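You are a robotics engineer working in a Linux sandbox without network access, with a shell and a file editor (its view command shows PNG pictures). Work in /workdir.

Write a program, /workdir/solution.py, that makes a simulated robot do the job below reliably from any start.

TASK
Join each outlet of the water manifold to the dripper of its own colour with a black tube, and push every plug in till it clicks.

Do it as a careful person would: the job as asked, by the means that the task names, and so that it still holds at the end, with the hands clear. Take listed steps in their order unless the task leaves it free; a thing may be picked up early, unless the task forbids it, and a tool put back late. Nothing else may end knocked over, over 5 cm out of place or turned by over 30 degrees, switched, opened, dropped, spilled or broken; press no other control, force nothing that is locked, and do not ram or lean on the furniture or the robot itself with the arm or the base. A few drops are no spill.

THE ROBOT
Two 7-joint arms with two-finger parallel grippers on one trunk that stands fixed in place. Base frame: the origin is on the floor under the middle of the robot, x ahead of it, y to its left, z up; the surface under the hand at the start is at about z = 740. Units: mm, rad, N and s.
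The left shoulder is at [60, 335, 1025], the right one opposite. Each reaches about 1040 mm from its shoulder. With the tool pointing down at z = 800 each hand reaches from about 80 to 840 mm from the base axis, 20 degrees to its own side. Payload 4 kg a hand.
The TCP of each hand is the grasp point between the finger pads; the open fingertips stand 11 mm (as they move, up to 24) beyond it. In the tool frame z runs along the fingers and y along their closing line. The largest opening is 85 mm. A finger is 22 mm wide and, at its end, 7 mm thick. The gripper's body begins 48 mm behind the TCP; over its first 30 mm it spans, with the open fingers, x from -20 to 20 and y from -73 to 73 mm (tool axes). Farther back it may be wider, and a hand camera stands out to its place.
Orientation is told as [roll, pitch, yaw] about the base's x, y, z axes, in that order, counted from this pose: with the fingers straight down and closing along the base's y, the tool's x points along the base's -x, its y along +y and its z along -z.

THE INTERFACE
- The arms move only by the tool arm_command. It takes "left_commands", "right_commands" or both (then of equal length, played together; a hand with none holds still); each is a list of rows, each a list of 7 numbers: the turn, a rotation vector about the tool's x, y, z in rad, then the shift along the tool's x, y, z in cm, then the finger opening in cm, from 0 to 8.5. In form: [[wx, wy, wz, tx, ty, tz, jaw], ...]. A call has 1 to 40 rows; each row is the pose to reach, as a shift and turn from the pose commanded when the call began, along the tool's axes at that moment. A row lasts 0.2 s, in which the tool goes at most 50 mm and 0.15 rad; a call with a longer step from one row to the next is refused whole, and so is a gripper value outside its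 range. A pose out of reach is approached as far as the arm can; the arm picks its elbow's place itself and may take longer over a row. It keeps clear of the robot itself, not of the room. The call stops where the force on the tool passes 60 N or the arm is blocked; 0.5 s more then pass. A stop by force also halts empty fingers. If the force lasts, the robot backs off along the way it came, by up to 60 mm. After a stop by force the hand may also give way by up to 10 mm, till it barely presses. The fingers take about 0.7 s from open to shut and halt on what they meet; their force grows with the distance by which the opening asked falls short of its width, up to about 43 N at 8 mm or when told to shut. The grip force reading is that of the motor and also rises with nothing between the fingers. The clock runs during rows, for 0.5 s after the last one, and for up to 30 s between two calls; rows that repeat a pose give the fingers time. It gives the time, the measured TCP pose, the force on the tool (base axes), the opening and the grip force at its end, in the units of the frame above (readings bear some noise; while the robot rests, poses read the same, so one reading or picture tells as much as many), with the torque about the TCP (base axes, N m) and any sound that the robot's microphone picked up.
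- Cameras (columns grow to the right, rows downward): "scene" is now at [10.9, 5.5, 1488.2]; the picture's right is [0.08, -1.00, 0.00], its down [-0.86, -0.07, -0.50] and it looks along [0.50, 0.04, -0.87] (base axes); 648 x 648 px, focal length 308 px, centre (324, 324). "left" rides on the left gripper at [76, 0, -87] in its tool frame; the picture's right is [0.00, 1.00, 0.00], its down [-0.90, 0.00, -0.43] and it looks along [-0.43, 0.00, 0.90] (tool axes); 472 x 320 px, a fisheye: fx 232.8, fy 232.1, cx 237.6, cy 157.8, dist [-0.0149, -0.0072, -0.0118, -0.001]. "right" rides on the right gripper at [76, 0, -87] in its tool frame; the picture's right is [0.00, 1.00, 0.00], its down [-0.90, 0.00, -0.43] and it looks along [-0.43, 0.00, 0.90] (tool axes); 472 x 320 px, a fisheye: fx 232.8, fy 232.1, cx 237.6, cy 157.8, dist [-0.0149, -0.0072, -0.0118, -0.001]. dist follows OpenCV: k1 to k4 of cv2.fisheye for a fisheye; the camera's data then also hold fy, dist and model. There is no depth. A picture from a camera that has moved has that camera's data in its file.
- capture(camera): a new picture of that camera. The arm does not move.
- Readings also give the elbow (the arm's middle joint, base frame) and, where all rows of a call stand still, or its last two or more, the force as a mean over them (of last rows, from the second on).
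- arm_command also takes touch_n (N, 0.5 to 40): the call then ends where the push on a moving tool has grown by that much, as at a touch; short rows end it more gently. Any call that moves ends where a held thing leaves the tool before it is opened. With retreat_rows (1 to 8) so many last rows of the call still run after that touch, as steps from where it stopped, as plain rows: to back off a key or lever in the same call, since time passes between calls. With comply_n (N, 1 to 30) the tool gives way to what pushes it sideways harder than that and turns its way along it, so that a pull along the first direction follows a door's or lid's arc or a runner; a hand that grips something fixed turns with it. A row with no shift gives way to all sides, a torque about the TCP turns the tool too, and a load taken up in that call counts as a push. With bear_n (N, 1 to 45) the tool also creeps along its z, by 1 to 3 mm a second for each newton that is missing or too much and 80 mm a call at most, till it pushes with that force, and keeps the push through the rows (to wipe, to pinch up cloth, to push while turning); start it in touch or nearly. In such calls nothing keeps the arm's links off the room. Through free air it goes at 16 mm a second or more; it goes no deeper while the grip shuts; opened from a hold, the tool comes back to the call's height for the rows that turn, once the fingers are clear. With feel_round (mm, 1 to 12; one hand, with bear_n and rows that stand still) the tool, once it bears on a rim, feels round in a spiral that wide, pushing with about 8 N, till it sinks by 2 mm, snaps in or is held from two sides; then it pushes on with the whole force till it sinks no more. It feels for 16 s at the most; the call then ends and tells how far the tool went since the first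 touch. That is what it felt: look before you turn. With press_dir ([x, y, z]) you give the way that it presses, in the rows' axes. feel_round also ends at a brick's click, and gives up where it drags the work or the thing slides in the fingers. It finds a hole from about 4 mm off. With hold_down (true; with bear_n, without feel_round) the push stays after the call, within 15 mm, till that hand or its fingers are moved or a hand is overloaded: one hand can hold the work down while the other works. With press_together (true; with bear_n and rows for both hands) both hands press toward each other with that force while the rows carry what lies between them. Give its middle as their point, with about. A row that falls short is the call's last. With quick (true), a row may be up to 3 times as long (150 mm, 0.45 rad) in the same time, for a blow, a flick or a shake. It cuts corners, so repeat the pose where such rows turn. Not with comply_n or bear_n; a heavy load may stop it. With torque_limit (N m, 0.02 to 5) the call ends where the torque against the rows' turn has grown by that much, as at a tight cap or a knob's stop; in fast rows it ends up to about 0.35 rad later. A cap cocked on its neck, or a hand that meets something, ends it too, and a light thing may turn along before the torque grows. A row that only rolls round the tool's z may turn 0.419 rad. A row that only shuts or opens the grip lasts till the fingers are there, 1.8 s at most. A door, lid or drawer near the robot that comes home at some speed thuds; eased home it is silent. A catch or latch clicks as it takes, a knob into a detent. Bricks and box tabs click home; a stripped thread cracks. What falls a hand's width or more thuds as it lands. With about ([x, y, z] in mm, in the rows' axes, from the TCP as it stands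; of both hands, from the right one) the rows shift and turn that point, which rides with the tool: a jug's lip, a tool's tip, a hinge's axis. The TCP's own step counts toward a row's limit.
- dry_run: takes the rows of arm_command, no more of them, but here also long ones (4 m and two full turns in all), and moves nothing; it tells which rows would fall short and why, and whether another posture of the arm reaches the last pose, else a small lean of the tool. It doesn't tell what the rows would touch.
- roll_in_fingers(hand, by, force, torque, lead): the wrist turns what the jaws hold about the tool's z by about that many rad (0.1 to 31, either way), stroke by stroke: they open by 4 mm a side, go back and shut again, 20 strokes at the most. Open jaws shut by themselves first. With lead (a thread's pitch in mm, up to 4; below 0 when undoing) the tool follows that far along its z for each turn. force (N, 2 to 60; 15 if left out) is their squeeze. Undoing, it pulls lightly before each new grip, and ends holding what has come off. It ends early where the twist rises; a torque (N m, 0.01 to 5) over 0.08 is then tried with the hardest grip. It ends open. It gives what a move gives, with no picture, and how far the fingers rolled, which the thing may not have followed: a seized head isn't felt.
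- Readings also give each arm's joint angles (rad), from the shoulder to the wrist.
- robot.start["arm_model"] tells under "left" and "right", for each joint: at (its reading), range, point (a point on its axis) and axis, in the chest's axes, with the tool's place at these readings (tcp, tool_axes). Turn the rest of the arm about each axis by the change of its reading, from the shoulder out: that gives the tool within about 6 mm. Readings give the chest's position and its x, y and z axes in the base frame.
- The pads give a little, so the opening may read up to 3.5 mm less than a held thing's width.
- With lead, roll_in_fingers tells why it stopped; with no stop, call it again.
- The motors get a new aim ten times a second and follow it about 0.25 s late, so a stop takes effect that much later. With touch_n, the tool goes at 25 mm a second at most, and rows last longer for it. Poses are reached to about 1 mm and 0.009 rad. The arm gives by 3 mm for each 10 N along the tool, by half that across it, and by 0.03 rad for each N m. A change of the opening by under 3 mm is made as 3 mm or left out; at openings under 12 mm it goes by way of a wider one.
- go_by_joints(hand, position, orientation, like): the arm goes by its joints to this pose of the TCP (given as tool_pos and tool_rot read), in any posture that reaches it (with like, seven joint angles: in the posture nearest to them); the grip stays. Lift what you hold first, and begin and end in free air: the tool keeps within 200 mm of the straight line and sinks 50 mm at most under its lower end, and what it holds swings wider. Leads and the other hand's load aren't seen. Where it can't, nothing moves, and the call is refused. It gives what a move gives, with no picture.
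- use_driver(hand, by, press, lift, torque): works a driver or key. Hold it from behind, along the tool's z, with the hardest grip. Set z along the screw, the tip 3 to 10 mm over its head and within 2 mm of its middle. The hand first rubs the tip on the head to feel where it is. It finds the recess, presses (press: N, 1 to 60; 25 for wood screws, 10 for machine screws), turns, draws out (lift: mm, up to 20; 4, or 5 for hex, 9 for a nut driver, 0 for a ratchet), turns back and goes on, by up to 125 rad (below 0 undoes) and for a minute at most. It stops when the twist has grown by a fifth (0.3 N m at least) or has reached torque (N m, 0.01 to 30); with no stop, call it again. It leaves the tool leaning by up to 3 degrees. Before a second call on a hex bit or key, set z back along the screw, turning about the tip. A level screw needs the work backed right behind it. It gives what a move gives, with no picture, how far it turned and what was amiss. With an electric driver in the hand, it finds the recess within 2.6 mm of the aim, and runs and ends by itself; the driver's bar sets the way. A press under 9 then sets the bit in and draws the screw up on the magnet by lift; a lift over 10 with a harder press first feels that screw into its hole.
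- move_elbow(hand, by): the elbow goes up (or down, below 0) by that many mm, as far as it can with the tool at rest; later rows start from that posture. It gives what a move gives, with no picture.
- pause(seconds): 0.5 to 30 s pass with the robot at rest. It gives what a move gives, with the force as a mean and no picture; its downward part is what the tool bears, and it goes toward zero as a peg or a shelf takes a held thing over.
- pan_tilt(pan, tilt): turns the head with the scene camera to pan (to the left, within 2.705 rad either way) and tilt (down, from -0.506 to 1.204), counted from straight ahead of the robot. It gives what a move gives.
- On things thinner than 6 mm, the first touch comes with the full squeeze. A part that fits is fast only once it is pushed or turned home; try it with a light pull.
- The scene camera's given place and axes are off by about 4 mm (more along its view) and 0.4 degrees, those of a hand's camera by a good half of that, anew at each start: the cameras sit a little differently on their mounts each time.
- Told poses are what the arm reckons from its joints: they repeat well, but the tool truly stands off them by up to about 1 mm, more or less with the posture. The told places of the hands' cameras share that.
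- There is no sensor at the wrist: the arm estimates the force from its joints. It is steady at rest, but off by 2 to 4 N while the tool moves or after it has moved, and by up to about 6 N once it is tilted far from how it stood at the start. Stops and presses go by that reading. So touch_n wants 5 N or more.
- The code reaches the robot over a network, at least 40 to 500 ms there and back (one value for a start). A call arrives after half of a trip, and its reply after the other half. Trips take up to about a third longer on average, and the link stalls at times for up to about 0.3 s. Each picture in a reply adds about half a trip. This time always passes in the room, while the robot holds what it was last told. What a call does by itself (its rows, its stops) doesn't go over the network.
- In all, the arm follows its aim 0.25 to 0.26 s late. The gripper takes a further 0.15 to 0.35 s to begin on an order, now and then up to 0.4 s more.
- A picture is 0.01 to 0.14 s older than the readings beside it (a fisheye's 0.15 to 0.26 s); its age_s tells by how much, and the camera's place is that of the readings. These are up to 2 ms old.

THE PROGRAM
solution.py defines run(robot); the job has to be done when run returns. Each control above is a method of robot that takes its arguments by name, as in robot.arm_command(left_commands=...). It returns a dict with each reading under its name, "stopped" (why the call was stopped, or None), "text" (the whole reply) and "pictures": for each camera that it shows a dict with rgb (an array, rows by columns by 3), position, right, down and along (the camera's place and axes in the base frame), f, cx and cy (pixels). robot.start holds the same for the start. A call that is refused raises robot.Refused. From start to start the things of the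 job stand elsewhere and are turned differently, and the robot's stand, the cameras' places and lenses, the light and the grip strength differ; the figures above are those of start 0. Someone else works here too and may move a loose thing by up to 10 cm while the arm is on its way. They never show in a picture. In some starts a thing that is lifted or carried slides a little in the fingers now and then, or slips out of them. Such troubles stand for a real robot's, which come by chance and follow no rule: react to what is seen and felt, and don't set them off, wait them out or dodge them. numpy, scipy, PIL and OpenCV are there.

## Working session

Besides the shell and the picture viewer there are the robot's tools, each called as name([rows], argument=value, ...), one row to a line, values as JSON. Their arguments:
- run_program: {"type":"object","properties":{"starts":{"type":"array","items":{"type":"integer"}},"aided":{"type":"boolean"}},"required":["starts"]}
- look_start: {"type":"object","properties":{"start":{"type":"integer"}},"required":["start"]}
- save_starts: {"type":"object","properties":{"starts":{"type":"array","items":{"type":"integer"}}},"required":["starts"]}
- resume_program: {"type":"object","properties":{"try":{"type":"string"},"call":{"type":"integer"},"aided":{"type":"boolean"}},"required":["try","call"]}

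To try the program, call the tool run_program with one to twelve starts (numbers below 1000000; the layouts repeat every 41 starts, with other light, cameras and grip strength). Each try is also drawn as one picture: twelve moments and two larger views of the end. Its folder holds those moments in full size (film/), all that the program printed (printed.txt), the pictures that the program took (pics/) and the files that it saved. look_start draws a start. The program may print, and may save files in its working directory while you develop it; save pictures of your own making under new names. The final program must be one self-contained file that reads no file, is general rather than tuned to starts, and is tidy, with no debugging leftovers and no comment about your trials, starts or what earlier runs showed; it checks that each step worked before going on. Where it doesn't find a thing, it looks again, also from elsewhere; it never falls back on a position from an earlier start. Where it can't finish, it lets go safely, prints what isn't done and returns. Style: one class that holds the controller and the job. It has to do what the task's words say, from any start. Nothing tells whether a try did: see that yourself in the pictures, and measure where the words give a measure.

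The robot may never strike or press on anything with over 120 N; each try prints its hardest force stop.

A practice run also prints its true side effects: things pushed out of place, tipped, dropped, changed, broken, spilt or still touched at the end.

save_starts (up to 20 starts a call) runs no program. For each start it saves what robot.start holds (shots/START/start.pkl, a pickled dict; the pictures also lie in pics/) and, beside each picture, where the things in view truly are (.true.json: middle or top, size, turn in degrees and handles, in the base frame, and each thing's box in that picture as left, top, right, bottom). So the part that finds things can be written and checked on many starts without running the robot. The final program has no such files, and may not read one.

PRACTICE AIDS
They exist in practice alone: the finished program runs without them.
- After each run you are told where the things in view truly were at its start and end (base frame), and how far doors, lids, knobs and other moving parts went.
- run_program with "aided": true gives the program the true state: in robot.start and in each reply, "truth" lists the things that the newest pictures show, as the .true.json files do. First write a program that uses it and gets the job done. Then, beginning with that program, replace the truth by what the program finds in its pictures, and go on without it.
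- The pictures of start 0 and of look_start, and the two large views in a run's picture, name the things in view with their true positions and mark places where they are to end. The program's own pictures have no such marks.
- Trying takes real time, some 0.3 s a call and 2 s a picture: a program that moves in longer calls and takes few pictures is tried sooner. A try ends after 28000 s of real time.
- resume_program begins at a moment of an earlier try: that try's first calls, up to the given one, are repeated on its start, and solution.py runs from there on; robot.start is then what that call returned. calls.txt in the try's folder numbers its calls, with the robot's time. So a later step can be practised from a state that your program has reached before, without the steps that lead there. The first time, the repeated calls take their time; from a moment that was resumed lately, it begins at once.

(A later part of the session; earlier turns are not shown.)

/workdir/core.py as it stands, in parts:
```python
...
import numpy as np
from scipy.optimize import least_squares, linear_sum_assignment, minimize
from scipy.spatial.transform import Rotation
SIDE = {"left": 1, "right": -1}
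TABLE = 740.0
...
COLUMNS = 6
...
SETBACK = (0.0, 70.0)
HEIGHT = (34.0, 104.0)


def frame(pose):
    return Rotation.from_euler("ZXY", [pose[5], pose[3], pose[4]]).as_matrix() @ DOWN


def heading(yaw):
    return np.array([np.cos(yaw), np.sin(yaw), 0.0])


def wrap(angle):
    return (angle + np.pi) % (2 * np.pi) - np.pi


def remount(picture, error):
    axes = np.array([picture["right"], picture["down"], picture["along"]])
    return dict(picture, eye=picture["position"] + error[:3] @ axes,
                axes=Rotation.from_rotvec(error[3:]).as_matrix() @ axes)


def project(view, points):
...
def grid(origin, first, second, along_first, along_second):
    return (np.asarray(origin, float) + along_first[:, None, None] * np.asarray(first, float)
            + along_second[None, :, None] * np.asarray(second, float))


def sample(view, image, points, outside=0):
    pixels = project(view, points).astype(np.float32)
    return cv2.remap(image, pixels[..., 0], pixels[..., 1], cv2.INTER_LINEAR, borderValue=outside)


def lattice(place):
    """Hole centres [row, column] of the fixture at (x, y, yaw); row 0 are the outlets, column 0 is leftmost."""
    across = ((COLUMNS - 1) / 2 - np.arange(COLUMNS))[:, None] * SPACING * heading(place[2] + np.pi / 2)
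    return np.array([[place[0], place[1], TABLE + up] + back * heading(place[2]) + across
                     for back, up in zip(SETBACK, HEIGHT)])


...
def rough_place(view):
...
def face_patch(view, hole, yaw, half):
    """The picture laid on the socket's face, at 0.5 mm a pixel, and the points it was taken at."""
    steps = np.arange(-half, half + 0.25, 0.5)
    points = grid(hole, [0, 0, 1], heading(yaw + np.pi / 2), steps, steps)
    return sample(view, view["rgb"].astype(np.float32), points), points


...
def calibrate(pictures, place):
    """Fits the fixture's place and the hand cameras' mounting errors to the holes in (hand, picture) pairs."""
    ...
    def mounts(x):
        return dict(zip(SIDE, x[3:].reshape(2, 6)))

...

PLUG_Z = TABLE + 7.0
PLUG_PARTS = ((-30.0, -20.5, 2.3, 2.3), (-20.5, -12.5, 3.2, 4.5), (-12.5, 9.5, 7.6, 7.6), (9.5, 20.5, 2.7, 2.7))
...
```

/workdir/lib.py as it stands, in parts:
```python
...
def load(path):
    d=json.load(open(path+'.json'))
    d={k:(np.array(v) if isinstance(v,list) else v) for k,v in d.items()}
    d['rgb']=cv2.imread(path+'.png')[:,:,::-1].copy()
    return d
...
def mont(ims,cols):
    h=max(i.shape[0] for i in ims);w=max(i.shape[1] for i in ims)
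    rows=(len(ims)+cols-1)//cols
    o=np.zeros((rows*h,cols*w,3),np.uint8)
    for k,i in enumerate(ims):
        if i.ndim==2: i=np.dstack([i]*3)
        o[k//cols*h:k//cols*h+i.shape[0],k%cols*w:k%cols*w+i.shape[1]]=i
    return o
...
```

View /workdir/runs/007_start0/film.png

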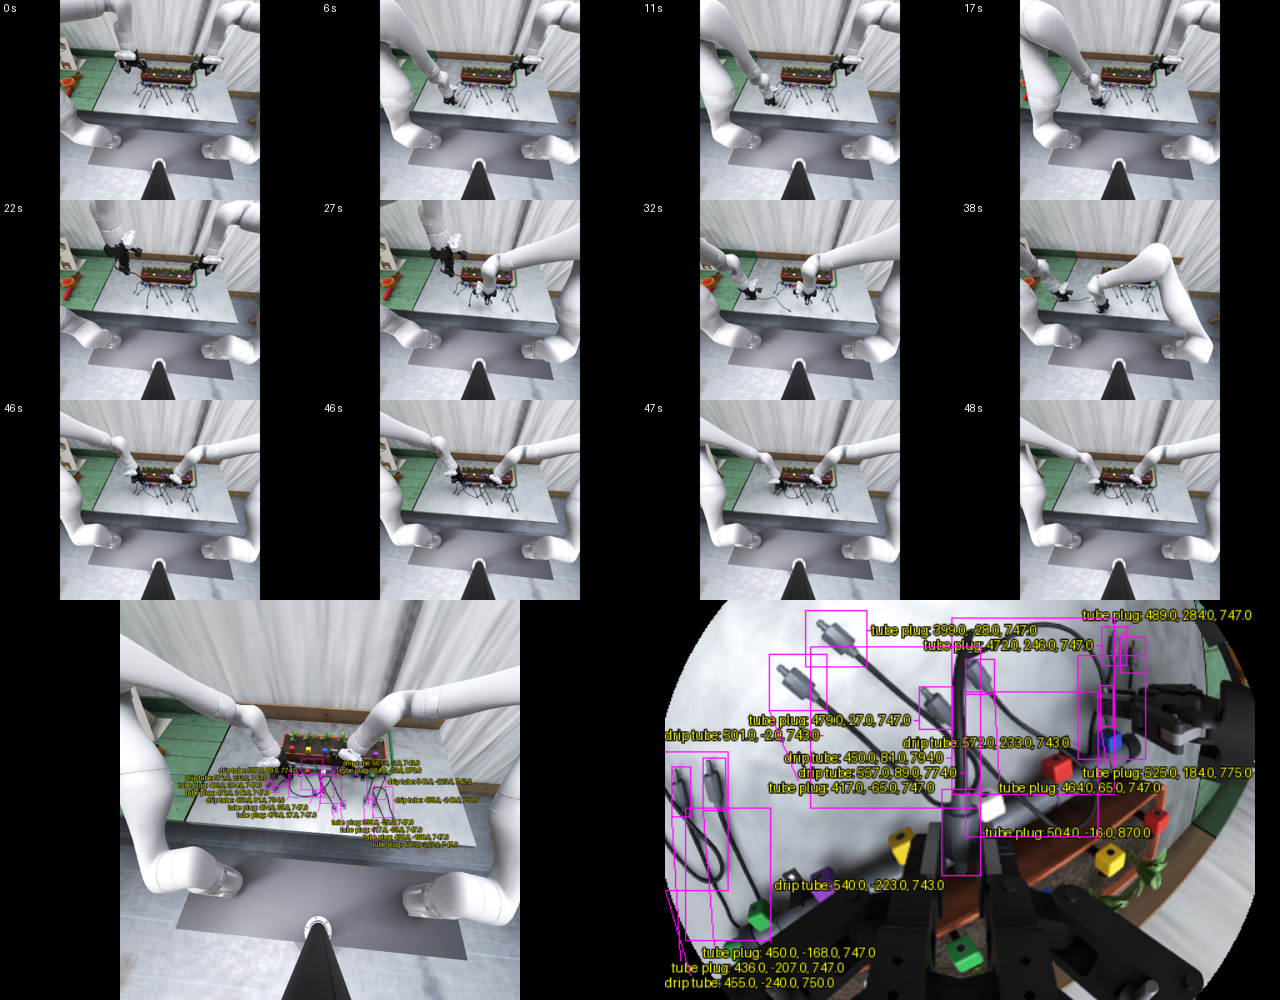

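```bash
cd /workdir && python3 -c "
import json,pickle,numpy as np
np.set_printoptions(suppress=True,precision=2,linewidth=200)
F=json.load(open('fix.json'))
print({k:np.round(v[:2]).tolist() for k,v in F.items()})
d=pickle.load(open('shots/0/start.pkl','rb'));print(d.keys())
for h in ('left','right'):
    m=d['arm_model'][h];print(h,m)
for s in range(29):
    T=json.load(open(f'shots/{s}/pics/000_scene.true.json'))['things']
    print(s,sorted(set(t['centre'][2] for t in T if t['name']=='tube plug')),end='; ')
"; cat runs/011_start2/calls.txt | head -30
```

```text
{'0': [563.0, -1.0], '1': [657.0, -3.0], '2': [602.0, 95.0], '3': [655.0, 42.0], '4': [554.0, -54.0], '5': [554.0, -108.0], '6': [507.0, -98.0], '7': [651.0, 47.0], '8': [556.0, -96.0], '9': [628.0, -104.0], '10': [607.0, 50.0], '11': [622.0, 40.0], '12': [548.0, -2.0], '13': [655.0, 51.0], '14': [657.0, 95.0], '15': [603.0, 91.0], '16': [666.0, 3.0], '17': [608.0, -48.0], '18': [657.0, -52.0], '19': [557.0, -3.0], '20': [564.0, -60.0], '21': [558.0, -2.0], '22': [657.0, 45.0], '23': [509.0, 2.0], '24': [497.0, 52.0], '25': [658.0, -51.0], '26': [654.0, 1.0], '27': [609.0, -57.0], '28': [555.0, 95.0]}
dict_keys(['stopped', 'text', 'time', 'left_tool_pos', 'left_tool_rot', 'left_wrist_force', 'left_moment', 'left_opening', 'left_finger_force', 'left_joint angles', 'left_elbow', 'right_tool_pos', 'right_tool_rot', 'right_wrist_force', 'right_moment', 'right_opening', 'right_finger_force', 'right_joint angles', 'right_elbow', 'chest position', 'chest axes', 'head pan, tilt', 'pictures', 'arm_model'])
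left {'at': [0.05149, 0.21555, -0.41452, 1.53973, 0.08901, 1.40482, 2.66529], 'range': [[-3.05433, 3.05433], [-2.19911, 2.19911], [-3.05433, 3.05433], [0.03491, 2.53073], [-3.05433, 3.05433], [-2.04204, 2.04204], [-3.05433, 3.05433]], 'point': [[60.0, 330.0, -128.4], [60.3, 335.4, 0.0], [105.6, 339.4, 205.5], [147.7, 331.4, 411.6], [328.0, 232.2, 377.7], [420.9, 184.6, 360.2], [421.0, 184.7, 192.7]], 'axis': [[0.0, 0.0, -1.0], [0.0514, 0.9987, 0.0], [0.2136, -0.011, 0.9769], [0.44, 0.8938, -0.0862], [0.8784, -0.4484, -0.1653], [0.4549, 0.8906, 0.0016], [0.0006, 0.0014, -1.0]], 'slides': [False, False, False, False, False, False, False], 'tcp': [421.1, 184.9, 50.7], 'tool_axes': [[-1.0, -0.0041, -0.0006], [-0.0041, 1.0, 0.0014], [0.0006, 0.0014, -1.0]]}
right {'at': [-0.3632, 0.53233, -0.98943, 1.46171, 0.44698, 1.38422, 2.49774], 'range': [[-3.05433, 3.05433], [-2.19911, 2.19911], [-3.05433, 3.05433], [0.03491, 2.53073], [-3.05433, 3.05433], [-2.04204, 2.04204], [-3.05433, 3.05433]], 'point': [[60.0, -330.0, -128.4], [58.1, -335.0, 0.0], [155.6, -378.9, 181.3], [252.4, -412.0, 365.2], [413.3, -284.1, 329.8], [496.5, -221.5, 310.4], [496.8, -221.3, 142.9]], 'axis': [[0.0, 0.0, 1.0], [0.3553, 0.9347, 0.0], [-0.4744, 0.1803, -0.8616], [-0.478, 0.7692, 0.4242], [-0.7865, -0.5898, 0.1832], [-0.6001, 0.7999, -0.0009], [-0.0024, -0.0007, 1.0]], 'slides': [False, False, False, False, False, False, False], 'tcp': [497.1, -221.2, 0.9], 'tool_axes': [[-1.0, 0.0003, -0.0024], [0.0003, 1.0, 0.0007], [0.0024, 0.0007, -1.0]]}
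0 [747.0]; 1 [747.0]; 2 [747.0]; 3 [747.0]; 4 [747.0]; 5 [747.0, 748.0]; 6 [747.0]; 7 [747.0, 748.0]; 8 [747.0, 748.0, 749.0]; 9 [747.0]; 10 [747.0]; 11 [747.0]; 12 [747.0]; 13 [747.0]; 14 [747.0]; 15 [747.0, 748.0]; 16 [747.0]; 17 [747.0, 748.0, 749.0]; 18 [747.0]; 19 [747.0, 748.0]; 20 [747.0]; 21 [747.0, 748.0]; 22 [747.0]; 23 [747.0]; 24 [747.0]; 25 [747.0]; 26 [747.0, 748.0]; 27 [747.0, 748.0, 751.0]; 28 [747.0, 748.0]; 1 1.7 s arm_command
2 3.0 s pan_tilt
3 3.4 s capture
4 6.5 s arm_command
5 6.9 s capture
6 7.3 s capture
7 9.1 s arm_command
8 9.3 s capture
9 9.6 s capture
10 13.0 s arm_command
11 13.3 s capture
12 13.7 s capture
13 18.2 s arm_command
14 18.5 s capture
15 18.9 s capture
```

```bash
cd /workdir && python3 -c "
from lib import *
import glob
ims=[cv2.imread(f) for s in (2,27) for f in sorted(glob.glob(f'runs/011_start{s}/pics/0[01]*_left.png'))[1:]]
cv2.imwrite('v/b.png',mont(ims,4))"
```

```text
(no output)
```

View /workdir/v/b.png

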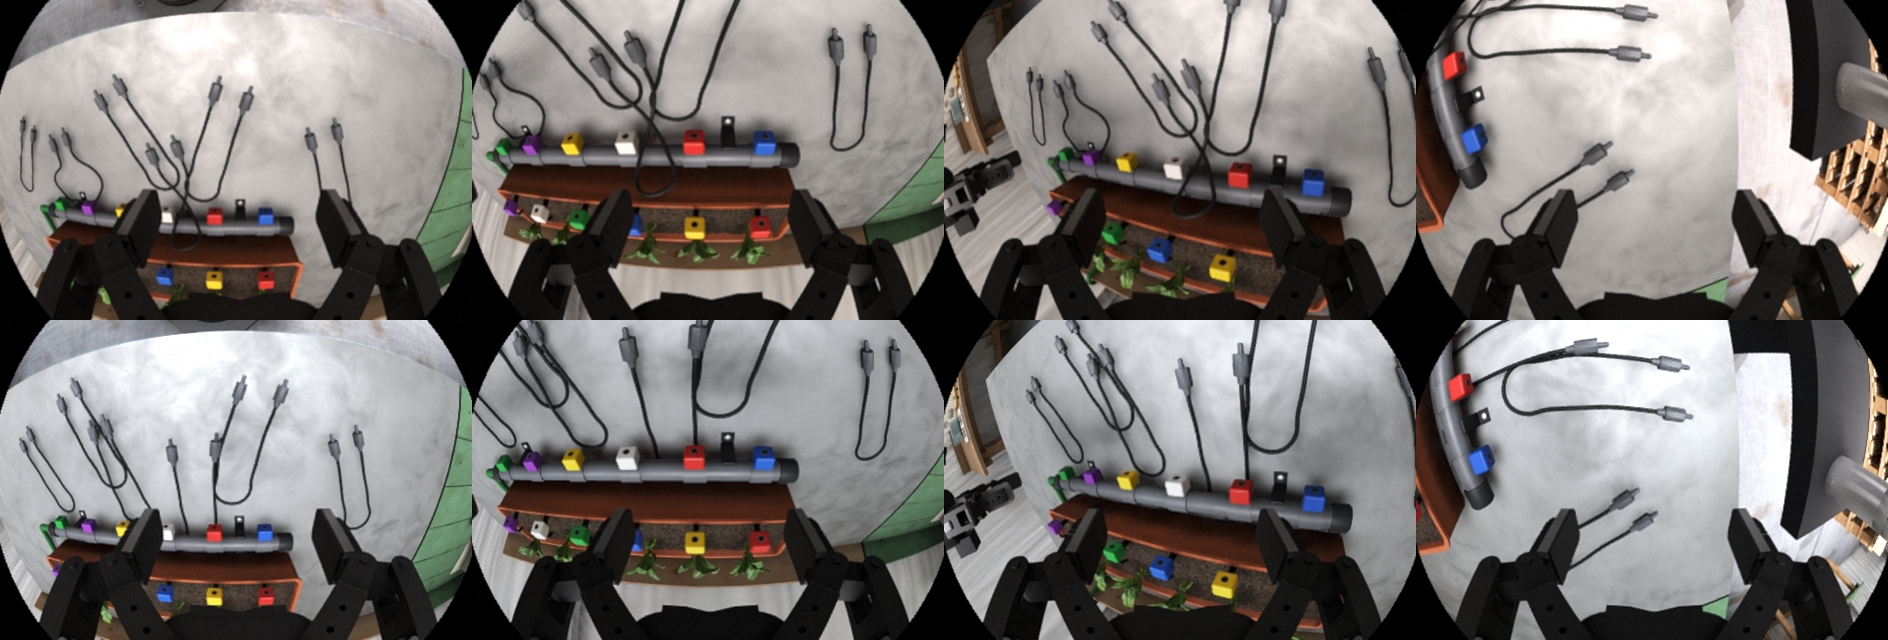

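```bash
cd /workdir && python3 - <<'EOF'
s=open('core.py').read()
i=s.index('PLUG_Z = TABLE + 7.0')
head=s[:i]
tail='''def match_colours(views, sightings, place):
    """For each outlet's column, the column of the dripper whose face has the same colour."""
    holes = lattice(place)
    tints = np.zeros(holes.shape)
    for key in np.ndindex(holes.shape[:2]):
        faces = []
        for view in [view for view, found in zip(views, sightings) if key in found] or views:
            patch, points = face_patch(view, holes[key], place[2], 8)
            colour = np.median(patch[np.linalg.norm(points - holes[key], axis=2) > 5.5], axis=0) + 1
            faces.append(colour / np.linalg.norm(colour))
        tints[key] = np.median(faces, axis=0)
    return linear_sum_assignment(np.linalg.norm(tints[0][:, None] - tints[1], axis=2) ** 2)[1]


def table_edge(view, place):
    """The x at which the table ends in front of the manifold, or at which the view of it ends."""
    xs, ys = np.arange(place[0] - 150, place[0] - 450, -2.0), view["eye"][1] + np.arange(-200, 201.0, 4)
    points = grid([0, 0, TABLE], [1, 0, 0], [0, 1, 0], xs, ys)
    colour = np.log(sample(view, view["rgb"].astype(np.float32), points) + 5)
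    step = np.median(np.linalg.norm(colour[3:] - colour[:-3], axis=2), axis=1)
    beyond = (step > max(0.1, 3 * np.median(step))) | (project(view, points[3:, len(ys) // 2])[:, 1] < 2)
    return xs[2 + np.argmax(beyond)] if beyond.any() else xs[-1]


def shade_map(view, xs, ys):
    """Top view at the height of a lying plug: brightness as a share of the bare table's, and where it is seen."""
    points = grid([0, 0, PLUG_Z], [1, 0, 0], [0, 1, 0], xs, ys)
    light = sample(view, view["rgb"].astype(np.float32).mean(2), points)
    u, v = np.moveaxis(project(view, points), 2, 0)
    size = int(34 / (xs[1] - xs[0])) | 1
    smooth = cv2.GaussianBlur(light, (0, 0), 2 / (xs[1] - xs[0]))
    bare = cv2.GaussianBlur(cv2.morphologyEx(smooth, cv2.MORPH_CLOSE, np.ones((size, size), np.uint8)), (0, 0), size / 8)
    return light / (bare + 1), (np.hypot(u - 236, v - 160) < 225) & (v > 1) & (v < 200)


def plug_outline(along, across, slant=(0.0, 0.0)):
    """Share of each cell that a plug covers, seen along a line that leans by slant from the vertical."""
    cell = along[1] - along[0]
    canvas = np.zeros((4 * len(along), 4 * len(across)), np.uint8)
    angle = np.linspace(0, 2 * np.pi, 24, endpoint=False)
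    ring = np.c_[slant[0] * np.sin(angle), np.cos(angle) + slant[1] * np.sin(angle)]
    for start, end, start_radius, end_radius in PLUG_PARTS:
        rim = np.r_[ring * start_radius + [start, 0], ring * end_radius + [end, 0]]
        pixels = ((rim - [along[0], across[0]]) / cell * 4 + 1.5)[:, ::-1]
        cv2.fillConvexPoly(canvas, cv2.convexHull(np.round(pixels * 16).astype(np.int32)), 255, shift=4)
    return cv2.resize(canvas.astype(np.float32) / 255, (len(across), len(along)), interpolation=cv2.INTER_AREA)


def darkness(shade):
    return np.clip((0.92 - shade) / 0.3, 0, 1)


def plug_candidates(dark, cell):
    """(row, column, yaw) of the cells of a top view that look most like a plug's middle."""
    steps = np.arange(-round(28 / cell), round(28 / cell) + 1) * cell
    outline = plug_outline(steps, steps)
    near = cv2.dilate(outline, np.ones((int(9 / cell) | 1,) * 2, np.uint8)) * (steps[:, None] > -24)
    scores = []
    yaws = np.radians(np.arange(0, 360, 10))
    for yaw in yaws:
        turn = cv2.getRotationMatrix2D((len(steps) // 2,) * 2, np.degrees(yaw), 1)
        shape, weight = (cv2.warpAffine(image.astype(np.float32), turn, outline.shape) for image in (outline, near))
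        weight /= weight.sum()
        shape -= (shape * weight).sum()
        shape /= np.sqrt((shape ** 2 * weight).sum())
        spread = cv2.filter2D(dark ** 2, -1, weight) - cv2.filter2D(dark, -1, weight) ** 2
        scores.append(cv2.filter2D(dark, -1, shape * weight) / np.sqrt(np.maximum(spread, 0) + 0.01))
    best = np.max(scores, axis=0)
    peaks = (best == cv2.dilate(best, np.ones((int(14 / cell) | 1,) * 2, np.uint8))) & (best > 0.5)
    return [(row, column, yaws[np.argmax([score[row, column] for score in scores])])
            for row, column in zip(*np.nonzero(peaks))]


def plug_patch(shade, xs, ys, pose, along, across):
    points = grid([pose[0], pose[1], 0], heading(pose[2]), heading(pose[2] + np.pi / 2), along, across)
    cells = ((points[..., :2] - [xs[0], ys[0]]) / (xs[1] - xs[0])).astype(np.float32)
    return cv2.remap(shade, cells[..., 1], cells[..., 0], cv2.INTER_LINEAR, borderMode=cv2.BORDER_REPLICATE)


def fit_plug(view, shade, xs, ys, guess):
    """Refines a plug's (x, y, yaw of its tip) by its outline, and rates it.

    match: how well the outline fits; paler: how much lighter it is than its tube; crowd: mm^2 of tube at its flanks.
    """
    along, across = np.arange(-25, 27.0), np.arange(-25, 26.0)
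    sight = np.array([guess[0], guess[1], PLUG_Z]) - view["eye"]
    slant = [sight @ heading(guess[2] + turn) / -sight[2] for turn in (0, np.pi / 2)]
    outline = cv2.GaussianBlur(plug_outline(along, across, slant), (0, 0), 0.7)
    weight = cv2.dilate(outline, np.ones((7, 7), np.uint8))

    def misfit(pose):
        return (weight * (darkness(plug_patch(shade, xs, ys, pose, along, across)) - outline)).ravel()

    scale = np.array([1, 1, 0.06])
    step = least_squares(lambda s: misfit(guess + (s - 10) * scale), np.full(3, 10.0), diff_step=0.04,
                         loss="soft_l1", f_scale=0.3, max_nfev=20).x
    pose = guess + (step - 10) * scale
    patch = plug_patch(shade, xs, ys, pose, along, across)
    body = patch[np.ix_(np.abs(along + 1.5) < 8, np.abs(across) < 5)]
    tube = plug_patch(shade, xs, ys, pose, np.arange(-32, -23.0), np.arange(-4, 5.0)).min(1)
    flanks = (np.abs(along[:, None] + 5) < 15) & (np.abs(across) < 24) & (cv2.dilate(outline, np.ones((5, 5))) < 0.1)
    return {"pose": pose, "match": 1 - (misfit(pose) ** 2).sum() / (outline ** 2).sum(),
            "paler": np.percentile(body, 25) - np.median(tube), "crowd": float((patch[flanks] < 0.5).sum())}


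def apart(first, second):
    return np.hypot(first[0] - second[0], first[1] - second[1])


def distinct(plugs):
    kept = []
    for plug in sorted(plugs, key=lambda plug: -plug["match"]):
        if all(apart(plug["pose"], other["pose"]) > 14 for other in kept):
            kept.append(plug)
    return kept


def find_plugs(view, low, high, cell):
    """Plugs that lie on the table between the corners low and high."""
    xs, ys = (np.arange(a - 40, b + 40, cell) for a, b in zip(low, high))
    shade, seen = shade_map(view, xs, ys)
    plugs = []
    for row, column, yaw in plug_candidates(darkness(shade), cell):
        if seen[row, column] and low[0] < xs[row] < high[0] and low[1] < ys[column] < high[1]:
            guesses = ([xs[row], ys[column], yaw], [xs[row] - 3 * np.cos(yaw), ys[column] - 3 * np.sin(yaw), yaw + np.pi])
            plug = max((fit_plug(view, shade, xs, ys, np.array(guess)) for guess in guesses), key=lambda fit: fit["match"])
            if plug["match"] > 0.86 or (plug["match"] > 0.7 and plug["paler"] > 0.15):
                plugs.append(plug)
    return distinct(plugs)


def room_map(view, xs, ys):
    """For each cell of the table, the distance to the nearest thing or unseen spot."""
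    shade, seen = shade_map(view, xs, ys)
    clear = (cv2.GaussianBlur(shade, (0, 0), 0.7) > 0.7) & seen
    return cv2.distanceTransform(clear.astype(np.uint8), cv2.DIST_L2, 5) * (xs[1] - xs[0])


'''
head=head.replace('''HEIGHT = (34.0, 104.0)
''','''HEIGHT = (34.0, 104.0)
PLUG_Z = TABLE + 7.0
PLUG_PARTS = ((-30.0, -20.5, 2.3, 2.3), (-20.5, -12.5, 3.2, 4.5), (-12.5, 9.5, 7.6, 7.6), (9.5, 20.5, 2.7, 2.7))
''').replace('linear_sum_assignment, minimize','linear_sum_assignment')
open('core.py','w').write(head+tail)
EOF
cat > t_misc.py <<'EOF'
from core import *
import glob,time,json,pickle
from lib import load,mont
np.set_printoptions(suppress=True,precision=2,linewidth=200)
C=pickle.load(open('cal.pkl','rb'))
for d in C:
    pics=[(h,load(f[:-4])) for h in SIDE for f in sorted(glob.glob(d+f'/pics/*{h}.png'))[1:]]
    p,m,S,g=C[d]
    V=[remount(q,m[h]) for h,q in pics]
    print(d,p,match_colours(V,S,p),[round(table_edge(V[k],p)-p[0]) for k in (0,4)],[sum(key in f for f in S) for key in np.ndindex(2,6)])
    P=distinct([q for k in (0,4) for q in find_plugs(V[k],(p[0]-272,V[k]['eye'][1]-240),(p[0]-25,V[k]['eye'][1]+240),1.25)])
    print('   ',len(P),[(round(q['match'],2),round(q['crowd'])) for q in P])
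EOF
python3 t_misc.py
```

```text
runs/011_start14 [654.31  95.28   0.  ] [2 0 4 1 5 3] [-274, -272] [5, 6, 6, 6, 5, 6, 5, 4, 4, 4, 4, 5]
    12 [(np.float32(0.99), 0), (np.float32(0.98), 0), (np.float32(0.98), 0), (np.float32(0.98), 0), (np.float32(0.97), 0), (np.float32(0.97), 0), (np.float32(0.97), 0), (np.float32(0.96), 0), (np.float32(0.95), 0), (np.float32(0.95), 0), (np.float32(0.92), 0), (np.float32(0.92), 0)]
runs/011_start2 [604.24  94.64  -0.  ] [2 0 4 1 5 3] [-274, -274] [5, 6, 6, 4, 5, 5, 5, 4, 4, 4, 4, 4]
    12 [(np.float32(0.98), 0), (np.float32(0.98), 0), (np.float32(0.98), 0), (np.float32(0.98), 0), (np.float32(0.97), 0), (np.float32(0.97), 0), (np.float32(0.97), 0), (np.float32(0.96), 101), (np.float32(0.96), 0), (np.float32(0.96), 0), (np.float32(0.95), 107), (np.float32(0.95), 0)]
runs/011_start20 [554.85 -54.99  -0.  ] [2 0 4 1 5 3] [-274, -274] [5, 6, 5, 5, 6, 5, 5, 4, 3, 4, 4, 5]
    11 [(np.float32(0.98), 0), (np.float32(0.98), 0), (np.float32(0.98), 0), (np.float32(0.98), 0), (np.float32(0.98), 0), (np.float32(0.96), 0), (np.float32(0.95), 0), (np.float32(0.95), 0), (np.float32(0.95), 0), (np.float32(0.94), 0), (np.float32(0.86), 129)]
runs/011_start24 [504.16  45.4    0.  ] [2 0 4 1 5 3] [-274, -274] [6, 6, 4, 6, 5, 5, 4, 4, 4, 5, 4, 5]
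    12 [(np.float32(0.99), 0), (np.float32(0.98), 0), (np.float32(0.98), 0), (np.float32(0.98), 107), (np.float32(0.98), 0), (np.float32(0.97), 0), (np.float32(0.97), 0), (np.float32(0.97), 0), (np.float32(0.96), 0), (np.float32(0.96), 0), (np.float32(0.96), 0), (np.float32(0.95), 0)]
runs/011_start27 [604.78 -55.42   0.  ] [2 0 4 1 5 3] [-274, -272] [5, 6, 6, 5, 5, 5, 5, 4, 4, 4, 4, 5]
    12 [(np.float32(0.98), 0), (np.float32(0.98), 0), (np.float32(0.98), 0), (np.float32(0.97), 0), (np.float32(0.97), 0), (np.float32(0.96), 0), (np.float32(0.96), 123), (np.float32(0.95), 0), (np.float32(0.95), 0), (np.float32(0.93), 0), (np.float32(0.83), 118), (np.float32(0.82), 0)]
runs/011_start6 [ 504.46 -105.11    0.  ] [2 0 4 1 5 3] [-274, -272] [5, 5, 4, 6, 6, 5, 4, 4, 4, 4, 4, 5]
    12 [(np.float32(0.98), 0), (np.float32(0.97), 0), (np.float32(0.96), 0), (np.float32(0.96), 0), (np.float32(0.96), 0), (np.float32(0.96), 0), (np.float32(0.95), 0), (np.float32(0.94), 0), (np.float32(0.93), 0), (np.float32(0.92), 0), (np.float32(0.91), 0), (np.float32(0.91), 0)]
runs/011_start9 [ 604.34 -105.75   -0.  ] [2 0 4 1 5 3] [-268, -268] [5, 6, 4, 5, 5, 5, 4, 5, 3, 3, 5, 4]
    12 [(np.float32(0.98), 0), (np.float32(0.98), 0), (np.float32(0.98), 0), (np.float32(0.97), 0), (np.float32(0.96), 0), (np.float32(0.96), 0), (np.float32(0.96), 0), (np.float32(0.95), 0), (np.float32(0.95), 0), (np.float32(0.93), 0), (np.float32(0.87), 62), (np.float32(0.8), 51)]
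```

```bash
cd /workdir && cat > job.py <<'EOF'
OTHER = {"left": "right", "right": "left"}
CLEAR_Z = 920.0
HANG_Z = 1140.0
GAP = 30.0
SEATED = 11.0
CALIBRATION_VIEWS = ((140, 150, 960, 0, 0, 0), (30, 115, 885, 0, -0.2, 0), (70, 170, 900, -0.35, 0, 1.2))
SURVEY_VIEWS = ((140, 150, 960), (140, 380, 960), (60, 130, 930), (190, 130, 900))
LAYING_PATH = ((47, HANG_Z), (47, 1050), (137, 960), (227, 870), (277, 830))


def reaches(hand, pose):
    wrist = pose[:3] - 310 * frame(pose)[:, 2]
    return 258 < np.linalg.norm(wrist - [60, 335 * SIDE[hand], 1025]) < 715


def at_height(pose, z):
    return np.array([*pose[:2], z, *pose[3:]], float)


def shifted(pose, by):
    return pose + np.r_[by, 0, 0, 0]


class Job:
    def __init__(self, robot):
        self.robot = robot
        self.state = robot.start
        self.sounds = []
        self.aim = {hand: np.zeros(6) for hand in SIDE}
        self.jaw = {hand: 85.0 for hand in SIDE}
        self.lean = {hand: 0.0 for hand in SIDE}
        self.tip = {hand: np.zeros(3) for hand in SIDE}
        self.place = self.holes = self.mounts = self.edge = None
        self.pairs = []
        self.seated = set()
        self.bad_hold = set()
        self.failures = []
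        self.curl = 0.0

    def log(self, *a):  #D
        print(f"{self.state['time']:6.1f}", *[np.round(x, 2).tolist() if isinstance(x, (np.ndarray, float, np.floating)) else x for x in a])  #D

    # Controller

    def note(self, reply):
        self.state = reply
        if reply.get("heard"): self.log("heard", reply["heard"])  #D
        self.sounds.append(str(reply.get("heard") or ""))

    def heard(self, sound, since):
        return any(sound in sounds for sounds in self.sounds[since:])

    def capture(self, camera):
        reply = self.robot.capture(camera=camera)
        self.sounds.append(str(reply.get("heard") or ""))
        return reply["pictures"][camera]

    def view(self, hand):
        return remount(self.capture(hand), self.mounts[hand])

    def pose(self, hand):
        """The measured [x, y, z, roll, pitch, yaw] of a hand, its yaw counted on through whole turns."""
        yaw, roll, pitch = Rotation.from_euler("xyz", self.state[hand + "_tool_rot"]).as_euler("ZXY")
        last = self.aim[hand][5]
        return np.array([*self.state[hand + "_tool_pos"], roll, pitch, last + wrap(yaw - last)])

    def row(self, hand, pose):
        back = frame(self.aim[hand]).T
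        turn = Rotation.from_matrix(back @ frame(pose)).as_rotvec()
        return [*map(float, turn), *map(float, back @ (pose - self.aim[hand])[:3] / 10), self.jaw[hand] / 10]

    def move(self, paths, step=40.0, loaded=False, **guard):
        """Takes the hands through their poses together; tells whether they went all the way.

        A loaded hand is sprung back from its aim, so it goes on from that aim and isn't expected to arrive.
        """
        if not loaded:
            self.aim.update({hand: self.pose(hand) for hand in paths})
        tracks = {hand: [self.aim[hand]] for hand in paths}
        for leg in range(max(map(len, paths.values()))):
            ways = {hand: np.array(path[min(leg, len(path) - 1)], float) - tracks[hand][-1] for hand, path in paths.items()}
            rows = int(max(max(np.linalg.norm(way[:3]) / step, np.abs(way[3:]).sum() / 0.14) for way in ways.values())) + 1
            for hand, track in tracks.items():
                track += list(track[-1] + np.outer(np.arange(1, rows + 1) / rows, ways[hand]))
        tracks = {hand: track[1:] + track[-1:] for hand, track in tracks.items()}
        for first in range(0, len(tracks[next(iter(paths))]), 22):
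            parts = {hand: track[first:first + 22] for hand, track in tracks.items()}
            commands = {hand + "_commands": [self.row(hand, pose) for pose in part] for hand, part in parts.items()}
            self.note(self.robot.arm_command(**commands, **guard))
            self.aim.update({hand: part[-1] for hand, part in parts.items()})
            errors = np.abs([self.pose(hand) - self.aim[hand] for hand in paths])
            if self.state["stopped"] or (not loaded and (errors[:, :3].max() > 12 or errors[:, 3:].max() > 0.1)):
                for h in paths: self.log("  short", h, self.aim[h], self.pose(h) - self.aim[h], self.state["stopped"], self.state[h + "_wrist_force"], self.state[h + "_joint angles"])  #D
                self.aim.update({hand: self.pose(hand) for hand in paths})
                return False
        return True

    def grip(self, hand, opening):
        self.jaw[hand] = opening
        self.note(self.robot.arm_command(**{hand + "_commands": [self.row(hand, self.aim[hand])]}))

    def holds(self, hand):
        return self.jaw[hand] == 0 and 11 < self.state[hand + "_opening"] < 19

    def over(self, hand, goal):
        """The way to a goal that passes above the tubes and the manifold."""
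        here = self.pose(hand)
        return [at_height(here, max(here[2], CLEAR_Z)), at_height(goal, max(goal[2], CLEAR_Z)), goal]

    def aside(self, hand, y):
        """The way that takes an empty hand clear of the other one, which is to work at y."""
        side = SIDE[hand]
        return self.over(hand, np.array([420, side * max(300, side * y + 300), 980, 0, 0, side * np.pi / 2]))

    def at(self, back, left, z):
        return np.array([*self.place[:2], z]) - back * heading(self.place[2]) + left * heading(self.place[2] + np.pi / 2)

    # Looking

    def locate(self):
        """Finds the sockets, the table's edge and the pairs of equal colour."""
        for x, y, tilt in ((420, 300, 0.95), (380, 420, 0.85), (350, 450, 1.1)):
            self.move({hand: [[x, y * side, 1020, 0, 0, 0.8 * side]] for hand, side in SIDE.items()})
            self.note(self.robot.pan_tilt(pan=0, tilt=tilt))
            self.place = rough_place(remount(self.capture("scene"), np.zeros(6)))
            if self.place is None:
                continue
            pictures = self.socket_pictures()
            self.place, self.mounts, sightings, good = calibrate(pictures, self.place)
            self.log("place", self.place, good.sum(), [len(s) for s in sightings])  #D
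            if good.sum() >= 20:
                views = [remount(picture, self.mounts[hand]) for hand, picture in pictures]
                self.holes = lattice(self.place)
                self.edge = np.mean([table_edge(view, self.place) for view in views[:2]])
                self.plan(list(match_colours(views, sightings, self.place)))
                return True
        return False

    def socket_pictures(self):
        pictures = []
        for back, out, z, roll, pitch, yaw in CALIBRATION_VIEWS:
            self.move({hand: [[*self.at(back, out * side, z), roll * side, pitch, self.place[2] + yaw * side]]
                       for hand, side in SIDE.items()})
            pictures += [(hand, self.capture(hand)) for hand in SIDE]
        return pictures

    def plan(self, drippers):
        """Orders the pairs so that an outlet is plugged before a tube hangs over it from the dripper above."""
        columns = list(range(COLUMNS))[::1 if self.place[1] < 0 else -1]
        column = columns[0]
        while columns:
            column = column if column in columns else columns[0]
            columns.remove(column)
            outlet = drippers.index(column)
            self.pairs.append(dict(zip(SIDE, sorted([(0, outlet), (1, column)], key=lambda socket: socket[1]))))
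            column = outlet
        self.log("edge", self.edge, "pairs", [list(p.values()) for p in self.pairs])  #D

    def survey(self, back, out, z):
        self.jaw = {hand: 85.0 for hand in SIDE}
        goals = {hand: self.at(back, out * side, z) for hand, side in SIDE.items()}
        self.move({hand: self.over(hand, np.r_[goal, 0, 0, SIDE[hand] * np.clip((abs(goal[1]) - 250) / 250, 0, 0.8)])
                   for hand, goal in goals.items()})
        views = [self.view(hand) for hand in SIDE]
        return distinct([plug for view in views for plug in find_plugs(
            view, (self.edge, view["eye"][1] - 250), (self.place[0] - 22, view["eye"][1] + 250), 1.25)])

    def plugs_near(self, hand, spot, reach):
        low, high = np.maximum(spot[:2] - reach, [self.edge, -np.inf]), spot[:2] + reach
        return find_plugs(self.view(hand), low, high, 1.0)

    # Getting a tube into both hands

    def setbacks(self, spot):
        return sum(apart(spot, other) < 25 for other in self.failures)

    def priority(self, plug):
        """Lower is better: a plug that lies free, but where a fitted tube will soon cover it."""
        x, y, _ = plug["pose"]
        spans = [sorted(self.holes[socket][1] for socket in pair.values())
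                 for pair in self.pairs if not self.seated.issuperset(pair.values())]
        covered = next((turn for turn, (low, high) in enumerate(spans)
                        if low - 45 < y < high + 45 and x > self.place[0] - 170), 3)
        return (min(covered, 3) + min(plug["crowd"], 150) / 25 + 8 * (1 - plug["match"]) + abs(y) / 1000
                + 4 * self.setbacks(plug["pose"]))

    def grasp_pose(self, hand, plug):
        """Fingertips just above the table and just behind the plug's middle; the camera is on the tube's side."""
        yaw = SIDE[hand] * ((SIDE[hand] * plug[2] + 0.2) % (2 * np.pi) - 0.2)
        for pitch in (0, -0.12, 0.12, -0.24, 0.24):
            pose = np.array([plug[0], plug[1], PLUG_Z, 0, pitch, yaw])
            pose = shifted(pose, -5 * heading(yaw) - (18.7 + 11 * abs(pitch)) * frame(pose)[:, 2])
            if reaches(hand, pose):
                return pose
        return None

    def pick(self, hand, plug):
        """Takes a lying plug, after a close look at it."""
        grasp = self.grasp_pose(hand, plug)
        self.jaw[hand] = GAP
        if grasp is None or not self.move({hand: self.over(hand, shifted(grasp, [0, 0, 60] + 20 * heading(plug[2])))}):
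            return False
        again = [seen["pose"] for seen in self.plugs_near(hand, plug, 25)
                 if apart(seen["pose"], plug) < 12 and abs(wrap(seen["pose"][2] - plug[2])) < 0.4]
        self.log("pick", hand, plug, [np.round(a - plug, 2).tolist() for a in again])  #D
        grasp = self.grasp_pose(hand, again[0]) if again else None
        if grasp is None:
            return False
        self.move({hand: [shifted(grasp, [0, 0, 25])]})
        self.move({hand: [grasp]}, step=5, touch_n=8)
        if self.pose(hand)[2] < grasp[2] + 2.5:
            self.grip(hand, 0)
        self.log("  grasp", self.pose(hand) - grasp, self.state[hand + "_opening"], self.state[hand + "_wrist_force"])  #D
        if not self.holds(hand):
            self.grip(hand, GAP)
            self.move({hand: [at_height(grasp, CLEAR_Z)]})
            return False
        self.lean[hand] = grasp[4]
        tip = np.array([*again[0][:2], PLUG_Z]) + PLUG_PARTS[-1][1] * heading(again[0][2])
        self.tip[hand] = frame(grasp).T @ (tip - self.pose(hand)[:3]) * [1, 0, 1]
        return True

    def take_tube(self):
        """Takes one plug of a loose tube and draws the tube out from among the others."""
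        plugs = []
        for view in SURVEY_VIEWS:
            plugs = distinct(plugs + self.survey(*view))
            if any(not self.setbacks(plug["pose"]) for plug in plugs):
                break
        self.log("survey", [(*np.round(p["pose"][:2]).astype(int).tolist(), round(float(self.priority(p)), 1)) for p in plugs])  #D
        if not plugs:
            return False
        plug = min(plugs, key=self.priority)["pose"]
        self.failures.append(plug)
        hand = "left" if plug[1] > 0 else "right"
        side = SIDE[hand]
        self.move({OTHER[hand]: self.aside(OTHER[hand], plug[1])})
        if not self.pick(hand, plug):
            return True
        across = [(other["pose"] - plug)[:2] @ heading(plug[2] + np.pi / 2)[:2] for other in plugs
                  if 25 < apart(other["pose"], plug) < 60]
        self.curl = -side * 45.0 * np.sign(sum(np.sign(across)))
        here = self.pose(hand)
        front = np.array([min(here[0], max(self.edge + 40, 330)), here[1], 840, 0, here[4], here[5]])
        hang = np.array([max(self.edge + 70, 330), here[1], HANG_Z, 0, here[4], side * np.pi / 2])
        if self.move({hand: [shifted(here, [0, 0, 35]), front, hang]}, touch_n=10):
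            self.failures.pop()
        elif self.holds(hand):
            self.bad_hold.add(hand)
        return True

    def laying_path(self, hand, spot):
        """The way of a hand that lowers a hanging tube and lays it along the table's edge, its far plug at spot."""
        side = SIDE[hand]
        return [np.array([spot[0] - self.curl, spot[1] + side * out, z, 0, self.lean[hand], side * np.pi / 2])
                for out, z in LAYING_PATH]

    def laying_spot(self, hand, view):
        side = SIDE[hand]
        xs, ys = np.arange(self.edge - 20, self.place[0] - 30, 2.0), np.arange(-400, 400, 2.0)
        room = np.minimum(room_map(view, xs, ys), xs[:, None] - self.edge)

        def merit(spot):
            track = room[np.searchsorted(xs, spot[0]), np.abs(ys - spot[1] + side * 25) < 55]
            path = self.laying_path(hand, spot)
            path.append(shifted(path[-1], [0, side * 30, 0]))
            return (min(track.min(), 70) + track.mean() / 10 - abs(spot[1]) / 25 - 25 * self.setbacks(spot)
                    - 100 * sum(not reaches(hand, pose) for pose in path))

        spot = max((np.array([self.edge + inward, side * y]) for inward in range(55, 130, 10)
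                    for y in range(-220, 160, 10)), key=merit)
        self.log("spot", spot, merit(spot), "curl", self.curl)  #D
        return spot

    def take_other_end(self, hand):
        """Lays the held tube out so that its far plug lies free, and takes that with the other hand."""
        side, other = SIDE[hand], OTHER[hand]
        here = self.pose(hand)
        hang = np.array([max(self.edge + 70, 330), side * 330, HANG_Z, 0, self.lean[hand], side * np.pi / 2])
        self.jaw[other] = 85.0
        if not (self.move({hand: [at_height(hang * [1, 0, 1, 1, 1, 1] + [0, here[1], 0, 0, 0, 0], HANG_Z), hang]}, step=30)
                and self.move({other: self.over(other, np.array([self.place[0] - 140, -side * 70, 960, 0, 0, 0]))})):
            return
        spot = self.laying_spot(hand, self.view(other))
        self.failures.append(spot)
        path = self.laying_path(hand, spot)
        self.jaw[other] = GAP
        if not (self.move({other: self.aside(other, spot[1] - side * 40)}) and self.move({hand: path}, step=25)
                and self.move({other: self.over(other, np.array([spot[0], spot[1] - side * 30, 900, 0, 0, -side * np.pi / 2]))})):
            return
        self.capture("scene")  #D
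        before = self.plugs_near(other, spot, 120)
        if not self.move({hand: [shifted(path[-1], [0, side * 30, 0])]}, step=10):
            return
        after = self.plugs_near(other, spot, 120)
        self.log("landed", [np.round(p["pose"], 2).tolist() for p in before], [(np.round(p["pose"], 2).tolist(), p["crowd"]) for p in after])  #D
        followed = [plug for plug in after if all(apart(plug["pose"], old["pose"]) > 6 for old in before)
                    and side * np.sin(plug["pose"][2]) < 0 and 200 < apart(plug["pose"], self.pose(hand)) < 370]
        if len(followed) != 1:
            self.curl = -self.curl or -45.0
            return
        self.curl = followed[0]["pose"][0] - path[-1][0]
        if followed[0]["crowd"] < 40 + 40 * self.setbacks(spot) and self.pick(other, followed[0]["pose"]):
            self.failures.pop()
            poses = {each: self.pose(each) for each in SIDE}
            self.move({each: [at_height(shifted(pose, [0, -20 * SIDE[each], 0]), CLEAR_Z)] for each, pose in poses.items()})

    def put_down(self, hand):
        """Lowers what the hand has to the table and lets it go."""
        here = self.pose(hand)
        self.log("put down", hand, here)  #D
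        if self.state[hand + "_opening"] > 2:
            self.move({hand: [at_height(here, 790)]}, touch_n=10)
        self.grip(hand, GAP)
        self.move({hand: [at_height(self.pose(hand), CLEAR_Z)]})
        self.bad_hold.discard(hand)

    # Plugging

    def holding(self, hand, tip, roll, turn=0.0):
        """The hand's pose that has its plug's tip at a point, leaning outward by roll, its tube turned inward by turn."""
        pose = np.array([*tip, -SIDE[hand] * roll, self.lean[hand], self.place[2] + SIDE[hand] * turn])
        return shifted(pose, -frame(pose) @ self.tip[hand])

    def line_up(self, hand, socket, depth):
        """Brings the hand to where its plug's tip is depth into the socket; the other hand carries the far plug along."""
        side, other = SIDE[hand], OTHER[hand]
        hole, ahead = self.holes[socket], heading(self.place[2])
        across = (hole - self.at(0, 0, 0)) @ heading(self.place[2] + np.pi / 2)
        rolls = np.arange(0.2 if self.holds(other) else 0, 0.8, 0.04)
        roll = next((roll for roll in rolls if reaches(hand, self.holding(hand, hole + 22 * ahead, roll))), rolls[-1])
        goal = self.holding(hand, hole + depth * ahead + [0, 0, 0.8], roll)
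        paths = {hand: [at_height(goal, CLEAR_Z)]}
        if self.holds(other):
            paths[other] = [self.holding(other, self.at(30, across - side * 205, CLEAR_Z - 20), 0.35, 0.3)]
        elif not self.move({other: self.aside(other, goal[1])}):
            return False
        self.log("line up", hand, socket, goal)  #D
        return (self.move(paths) and self.move({hand: [shifted(goal, [0, 0, 45])]}, step=25)
                and self.move({hand: [goal]}, step=5, touch_n=10))

    def plug_in(self, hand, socket):
        """Pushes the held plug in till it clicks and lets go of it."""
        ahead = heading(self.place[2])
        if not self.line_up(hand, socket, -8):
            self.bad_hold.add(hand)
            self.move({hand: [at_height(self.pose(hand), CLEAR_Z)]})
            return
        self.capture(hand)  #D
        start, since = self.aim[hand], len(self.sounds)
        for depth in (24, 34):
            self.move({hand: [shifted(start, (depth + 8) * ahead)]}, step=3, loaded=True)
            self.log("  push", depth, self.pose(hand) - start, self.state[hand + "_wrist_force"], self.state[hand + "_opening"])  #D
            if self.heard("snap", since) or (self.pose(hand) - start)[:3] @ ahead < 12:
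                break
        if self.holds(hand) and not self.heard("snap", since):
            self.move({hand: [shifted(start, 5 * ahead)]}, step=4, loaded=True)
            self.note(self.robot.arm_command(**{hand + "_commands": [self.row(hand, self.aim[hand])] * 2}, bear_n=25,
                                             feel_round=7, press_dir=(frame(start).T @ ahead).tolist()))
            self.aim[hand] = self.pose(hand)
            self.log("  feel", self.pose(hand) - start, self.state[hand + "_wrist_force"], self.state["stopped"])  #D
        if self.heard("snap", since):
            self.move({hand: [self.pose(hand)]}, step=5, loaded=True)
            self.grip(hand, GAP)
            self.seated.add(socket)
            here = self.pose(hand)
            self.move({hand: [shifted(here, -35 * frame(here)[:, 2]), at_height(shifted(here, -35 * frame(here)[:, 2]), CLEAR_Z + 30)]})
            self.capture("scene")  #D
        else:
            self.move({hand: [shifted(start, -15 * ahead)]}, step=4, loaded=True)
            self.move({hand: [at_height(self.pose(hand), CLEAR_Z)]})
            self.bad_hold.add(hand)

    def connect(self, pair):
        for _ in range(6):
            seated = [hand for hand in SIDE if pair[hand] in self.seated]
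            held = [hand for hand in SIDE if self.holds(hand)]
            self.log("state", seated, held, self.bad_hold)  #D
            if len(seated) == 2:
                return True
            if self.bad_hold:
                return False
            if len(seated) + len(held) == 2:
                hand = min(held, key=pair.get)
                self.plug_in(hand, pair[hand])
            elif held:
                self.take_other_end(held[0])
            elif seated or not self.take_tube():
                return False
        return False

    def run(self):
        if not self.locate():
            print("Not done: the manifold wasn't found.")
            return
        for pair in self.pairs:
            if not self.connect(pair):
                break
        self.socket_pictures()


def run(robot):
    Job(robot).run()
EOF
cat > build.sh <<'EOF'
#!/bin/bash
cd /workdir
if [ "$1" = final ]; then cat core.py job.py | grep -v '#D$' | cat -s > /tmp/s.py; python3 - <<'P'
import re
s=''.join(l for l in open('/workdir/core.py').readlines()+open('/workdir/job.py').readlines() if not l.rstrip().endswith('#D'))
s=re.sub(r'\n\n\n+(    [^ ])',r'\n\n\1',s)
open('/workdir/solution.py','w').write(s)
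P
else cat core.py job.py > solution.py; fi
python3 -c "import ast;ast.parse(open('/workdir/solution.py').read())" && wc -l solution.py
EOF
chmod +x build.sh && ./build.sh
```

```text
720 solution.py
```

run_program(starts=[0])

```text
start 0: the program ran to its end; ended at 201 s after 87 calls; force stops 0; side effects: drip tube a is still touched; picture: runs/012_start0/film.png
truly, at the start (base frame, mm): drip tube middle [572.0, 233.0, 743.0]; tube plug middle [489.0, 284.0, 747.0], turned -114.0 degrees; tube plug middle [472.0, 246.0, 747.0], turned -114.0 degrees; drip tube middle [452.0, 159.0, 743.0]; tube plug middle [357.0, 204.0, 747.0], turned -104.0 degrees; tube plug middle [347.0, 163.0, 747.0], turned -104.0 degrees; drip tube middle [557.0, 89.0, 774.0]; tube plug middle [464.0, 65.0, 747.0], turned -68.0 degrees; tube plug middle [479.0, 27.0, 747.0], turned -68.0 degrees; drip tube middle [501.0, -2.0, 743.0]; tube plug middle [399.0, -28.0, 747.0], turned -64.0 degrees; tube plug middle [417.0, -65.0, 747.0], turned -64.0 degrees; drip tube middle [540.0, -223.0, 743.0]; tube plug middle [450.0, -168.0, 747.0], turned -110.0 degrees; tube plug middle [436.0, -207.0, 747.0], turned -110.0 degrees; drip tube middle [455.0, -240.0, 750.0]
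truly, at the end (base frame, mm): drip tube middle [572.0, 233.0, 743.0]; tube plug middle [489.0, 284.0, 747.0], turned -114.0 degrees; tube plug middle [472.0, 246.0, 747.0], turned -114.0 degrees; drip tube middle [452.0, 159.0, 743.0]; tube plug middle [357.0, 204.0, 747.0], turned -104.0 degrees; tube plug middle [348.0, 168.0, 747.0], turned -108.0 degrees; drip tube middle [461.0, 48.0, 798.0]; tube plug middle [493.0, 167.0, 882.0], turned 158.0 degrees; tube plug middle [342.0, -32.0, 748.0], turned 143.0 degrees; drip tube middle [501.0, 3.0, 743.0]; tube plug middle [391.0, 1.0, 747.0], turned -76.0 degrees; tube plug middle [417.0, -65.0, 747.0], turned -64.0 degrees; drip tube middle [540.0, -223.0, 743.0]; tube plug middle [450.0, -168.0, 747.0], turned -110.0 degrees; tube plug middle [436.0, -207.0, 747.0], turned -110.0 degrees; drip tube middle [455.0, -240.0, 750.0]
  11.6 place [554.91, -4.71, 0.0] 46 [10, 10, 8, 8, 5, 5]
  11.6 edge 280.91 pairs [[(1, 0), (0, 1)], [(1, 1), (0, 3)], [(1, 3), (0, 5)], [(0, 4), (1, 5)], [(0, 2), (1, 4)], [(0, 0), (1, 2)]]
  11.6 state [] [] set()
  19.4 survey [(451, -168, 2.3), (418, -65, 1.2), (346, 164, 3.4), (357, 204, 3.4), (352, -246, 3.5), (364, -286, 3.6), (488, 284, 3.5), (400, -27, 1.3), (472, 246, 3.5), (464, 66, 0.4), (436, -207, 6.0), (479, 28, 2.9)]
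  34.2 pick left [463.66, 66.13, 3.53] [[-0.93, 0.89, 0.02]]
  39.0   grasp [0.38, -0.7, 0.7, 0.0, 0.0, 0.01] 14.8 [0.2, -0.8, -1.3]
  58.9 state [] ['left'] set()
  65.4 spot [335.91, -100.0] 57.6 curl -45.0
  84.6 landed [[360.24, -132.81, 4.54], [418.9, -64.72, 3.59], [451.28, -166.99, 2.79], [399.55, -28.44, 3.61], [436.57, -205.73, 2.85]] [([362.88, -114.7, 4.54], 0.0), ([418.52, -64.68, 3.59], 0.0), ([451.1, -166.88, 2.8], 0.0), ([394.68, -14.47, 3.52], 193.0), ([436.5, -205.62, 2.85], 106.0)]
  84.6 state [] ['left'] set()
  93.3 spot [335.91, -70.0] 49.9 curl 45.0
 112.3 landed [[418.55, -64.45, 3.59], [392.51, -7.23, 3.44], [451.05, -166.57, 2.81]] [([418.62, -64.39, 3.59], 0.0), ([392.65, -7.11, 3.44], 0.0), ([451.23, -166.58, 2.81], 0.0)]
 112.3 state [] ['left'] set()
 120.8 spot [335.91, 80.0] 40.83 curl -45.0
 138.7 landed [[326.05, 90.21, 3.99], [347.61, 163.84, 2.9], [392.85, -6.3, 3.43]] [([347.59, 163.82, 2.9], 106.0), ([325.64, 90.71, 4.09], 0.0), ([392.76, -6.35, 3.43], 0.0)]
 138.7 state [] ['left'] set()
 146.8 spot [335.91, 0.0] 42.69 curl 45.0
 164.7 landed [[418.52, -64.63, 3.6], [392.54, -7.01, 3.44]] [([418.46, -64.44, 3.59], 0.0), ([392.42, -6.9, 3.44], 0.0)]
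 164.7 state [] ['left'] set()
 172.5 spot [335.91, -30.0] 41.76 curl -45.0
 190.8 landed [[418.34, -64.72, 3.6], [354.16, -63.71, 4.01], [392.61, -7.13, 3.44]] [([418.38, -64.66, 3.6], 0.0), ([368.88, -52.94, 4.38], 0.0), ([390.64, 2.97, 3.35], 73.0)]
```

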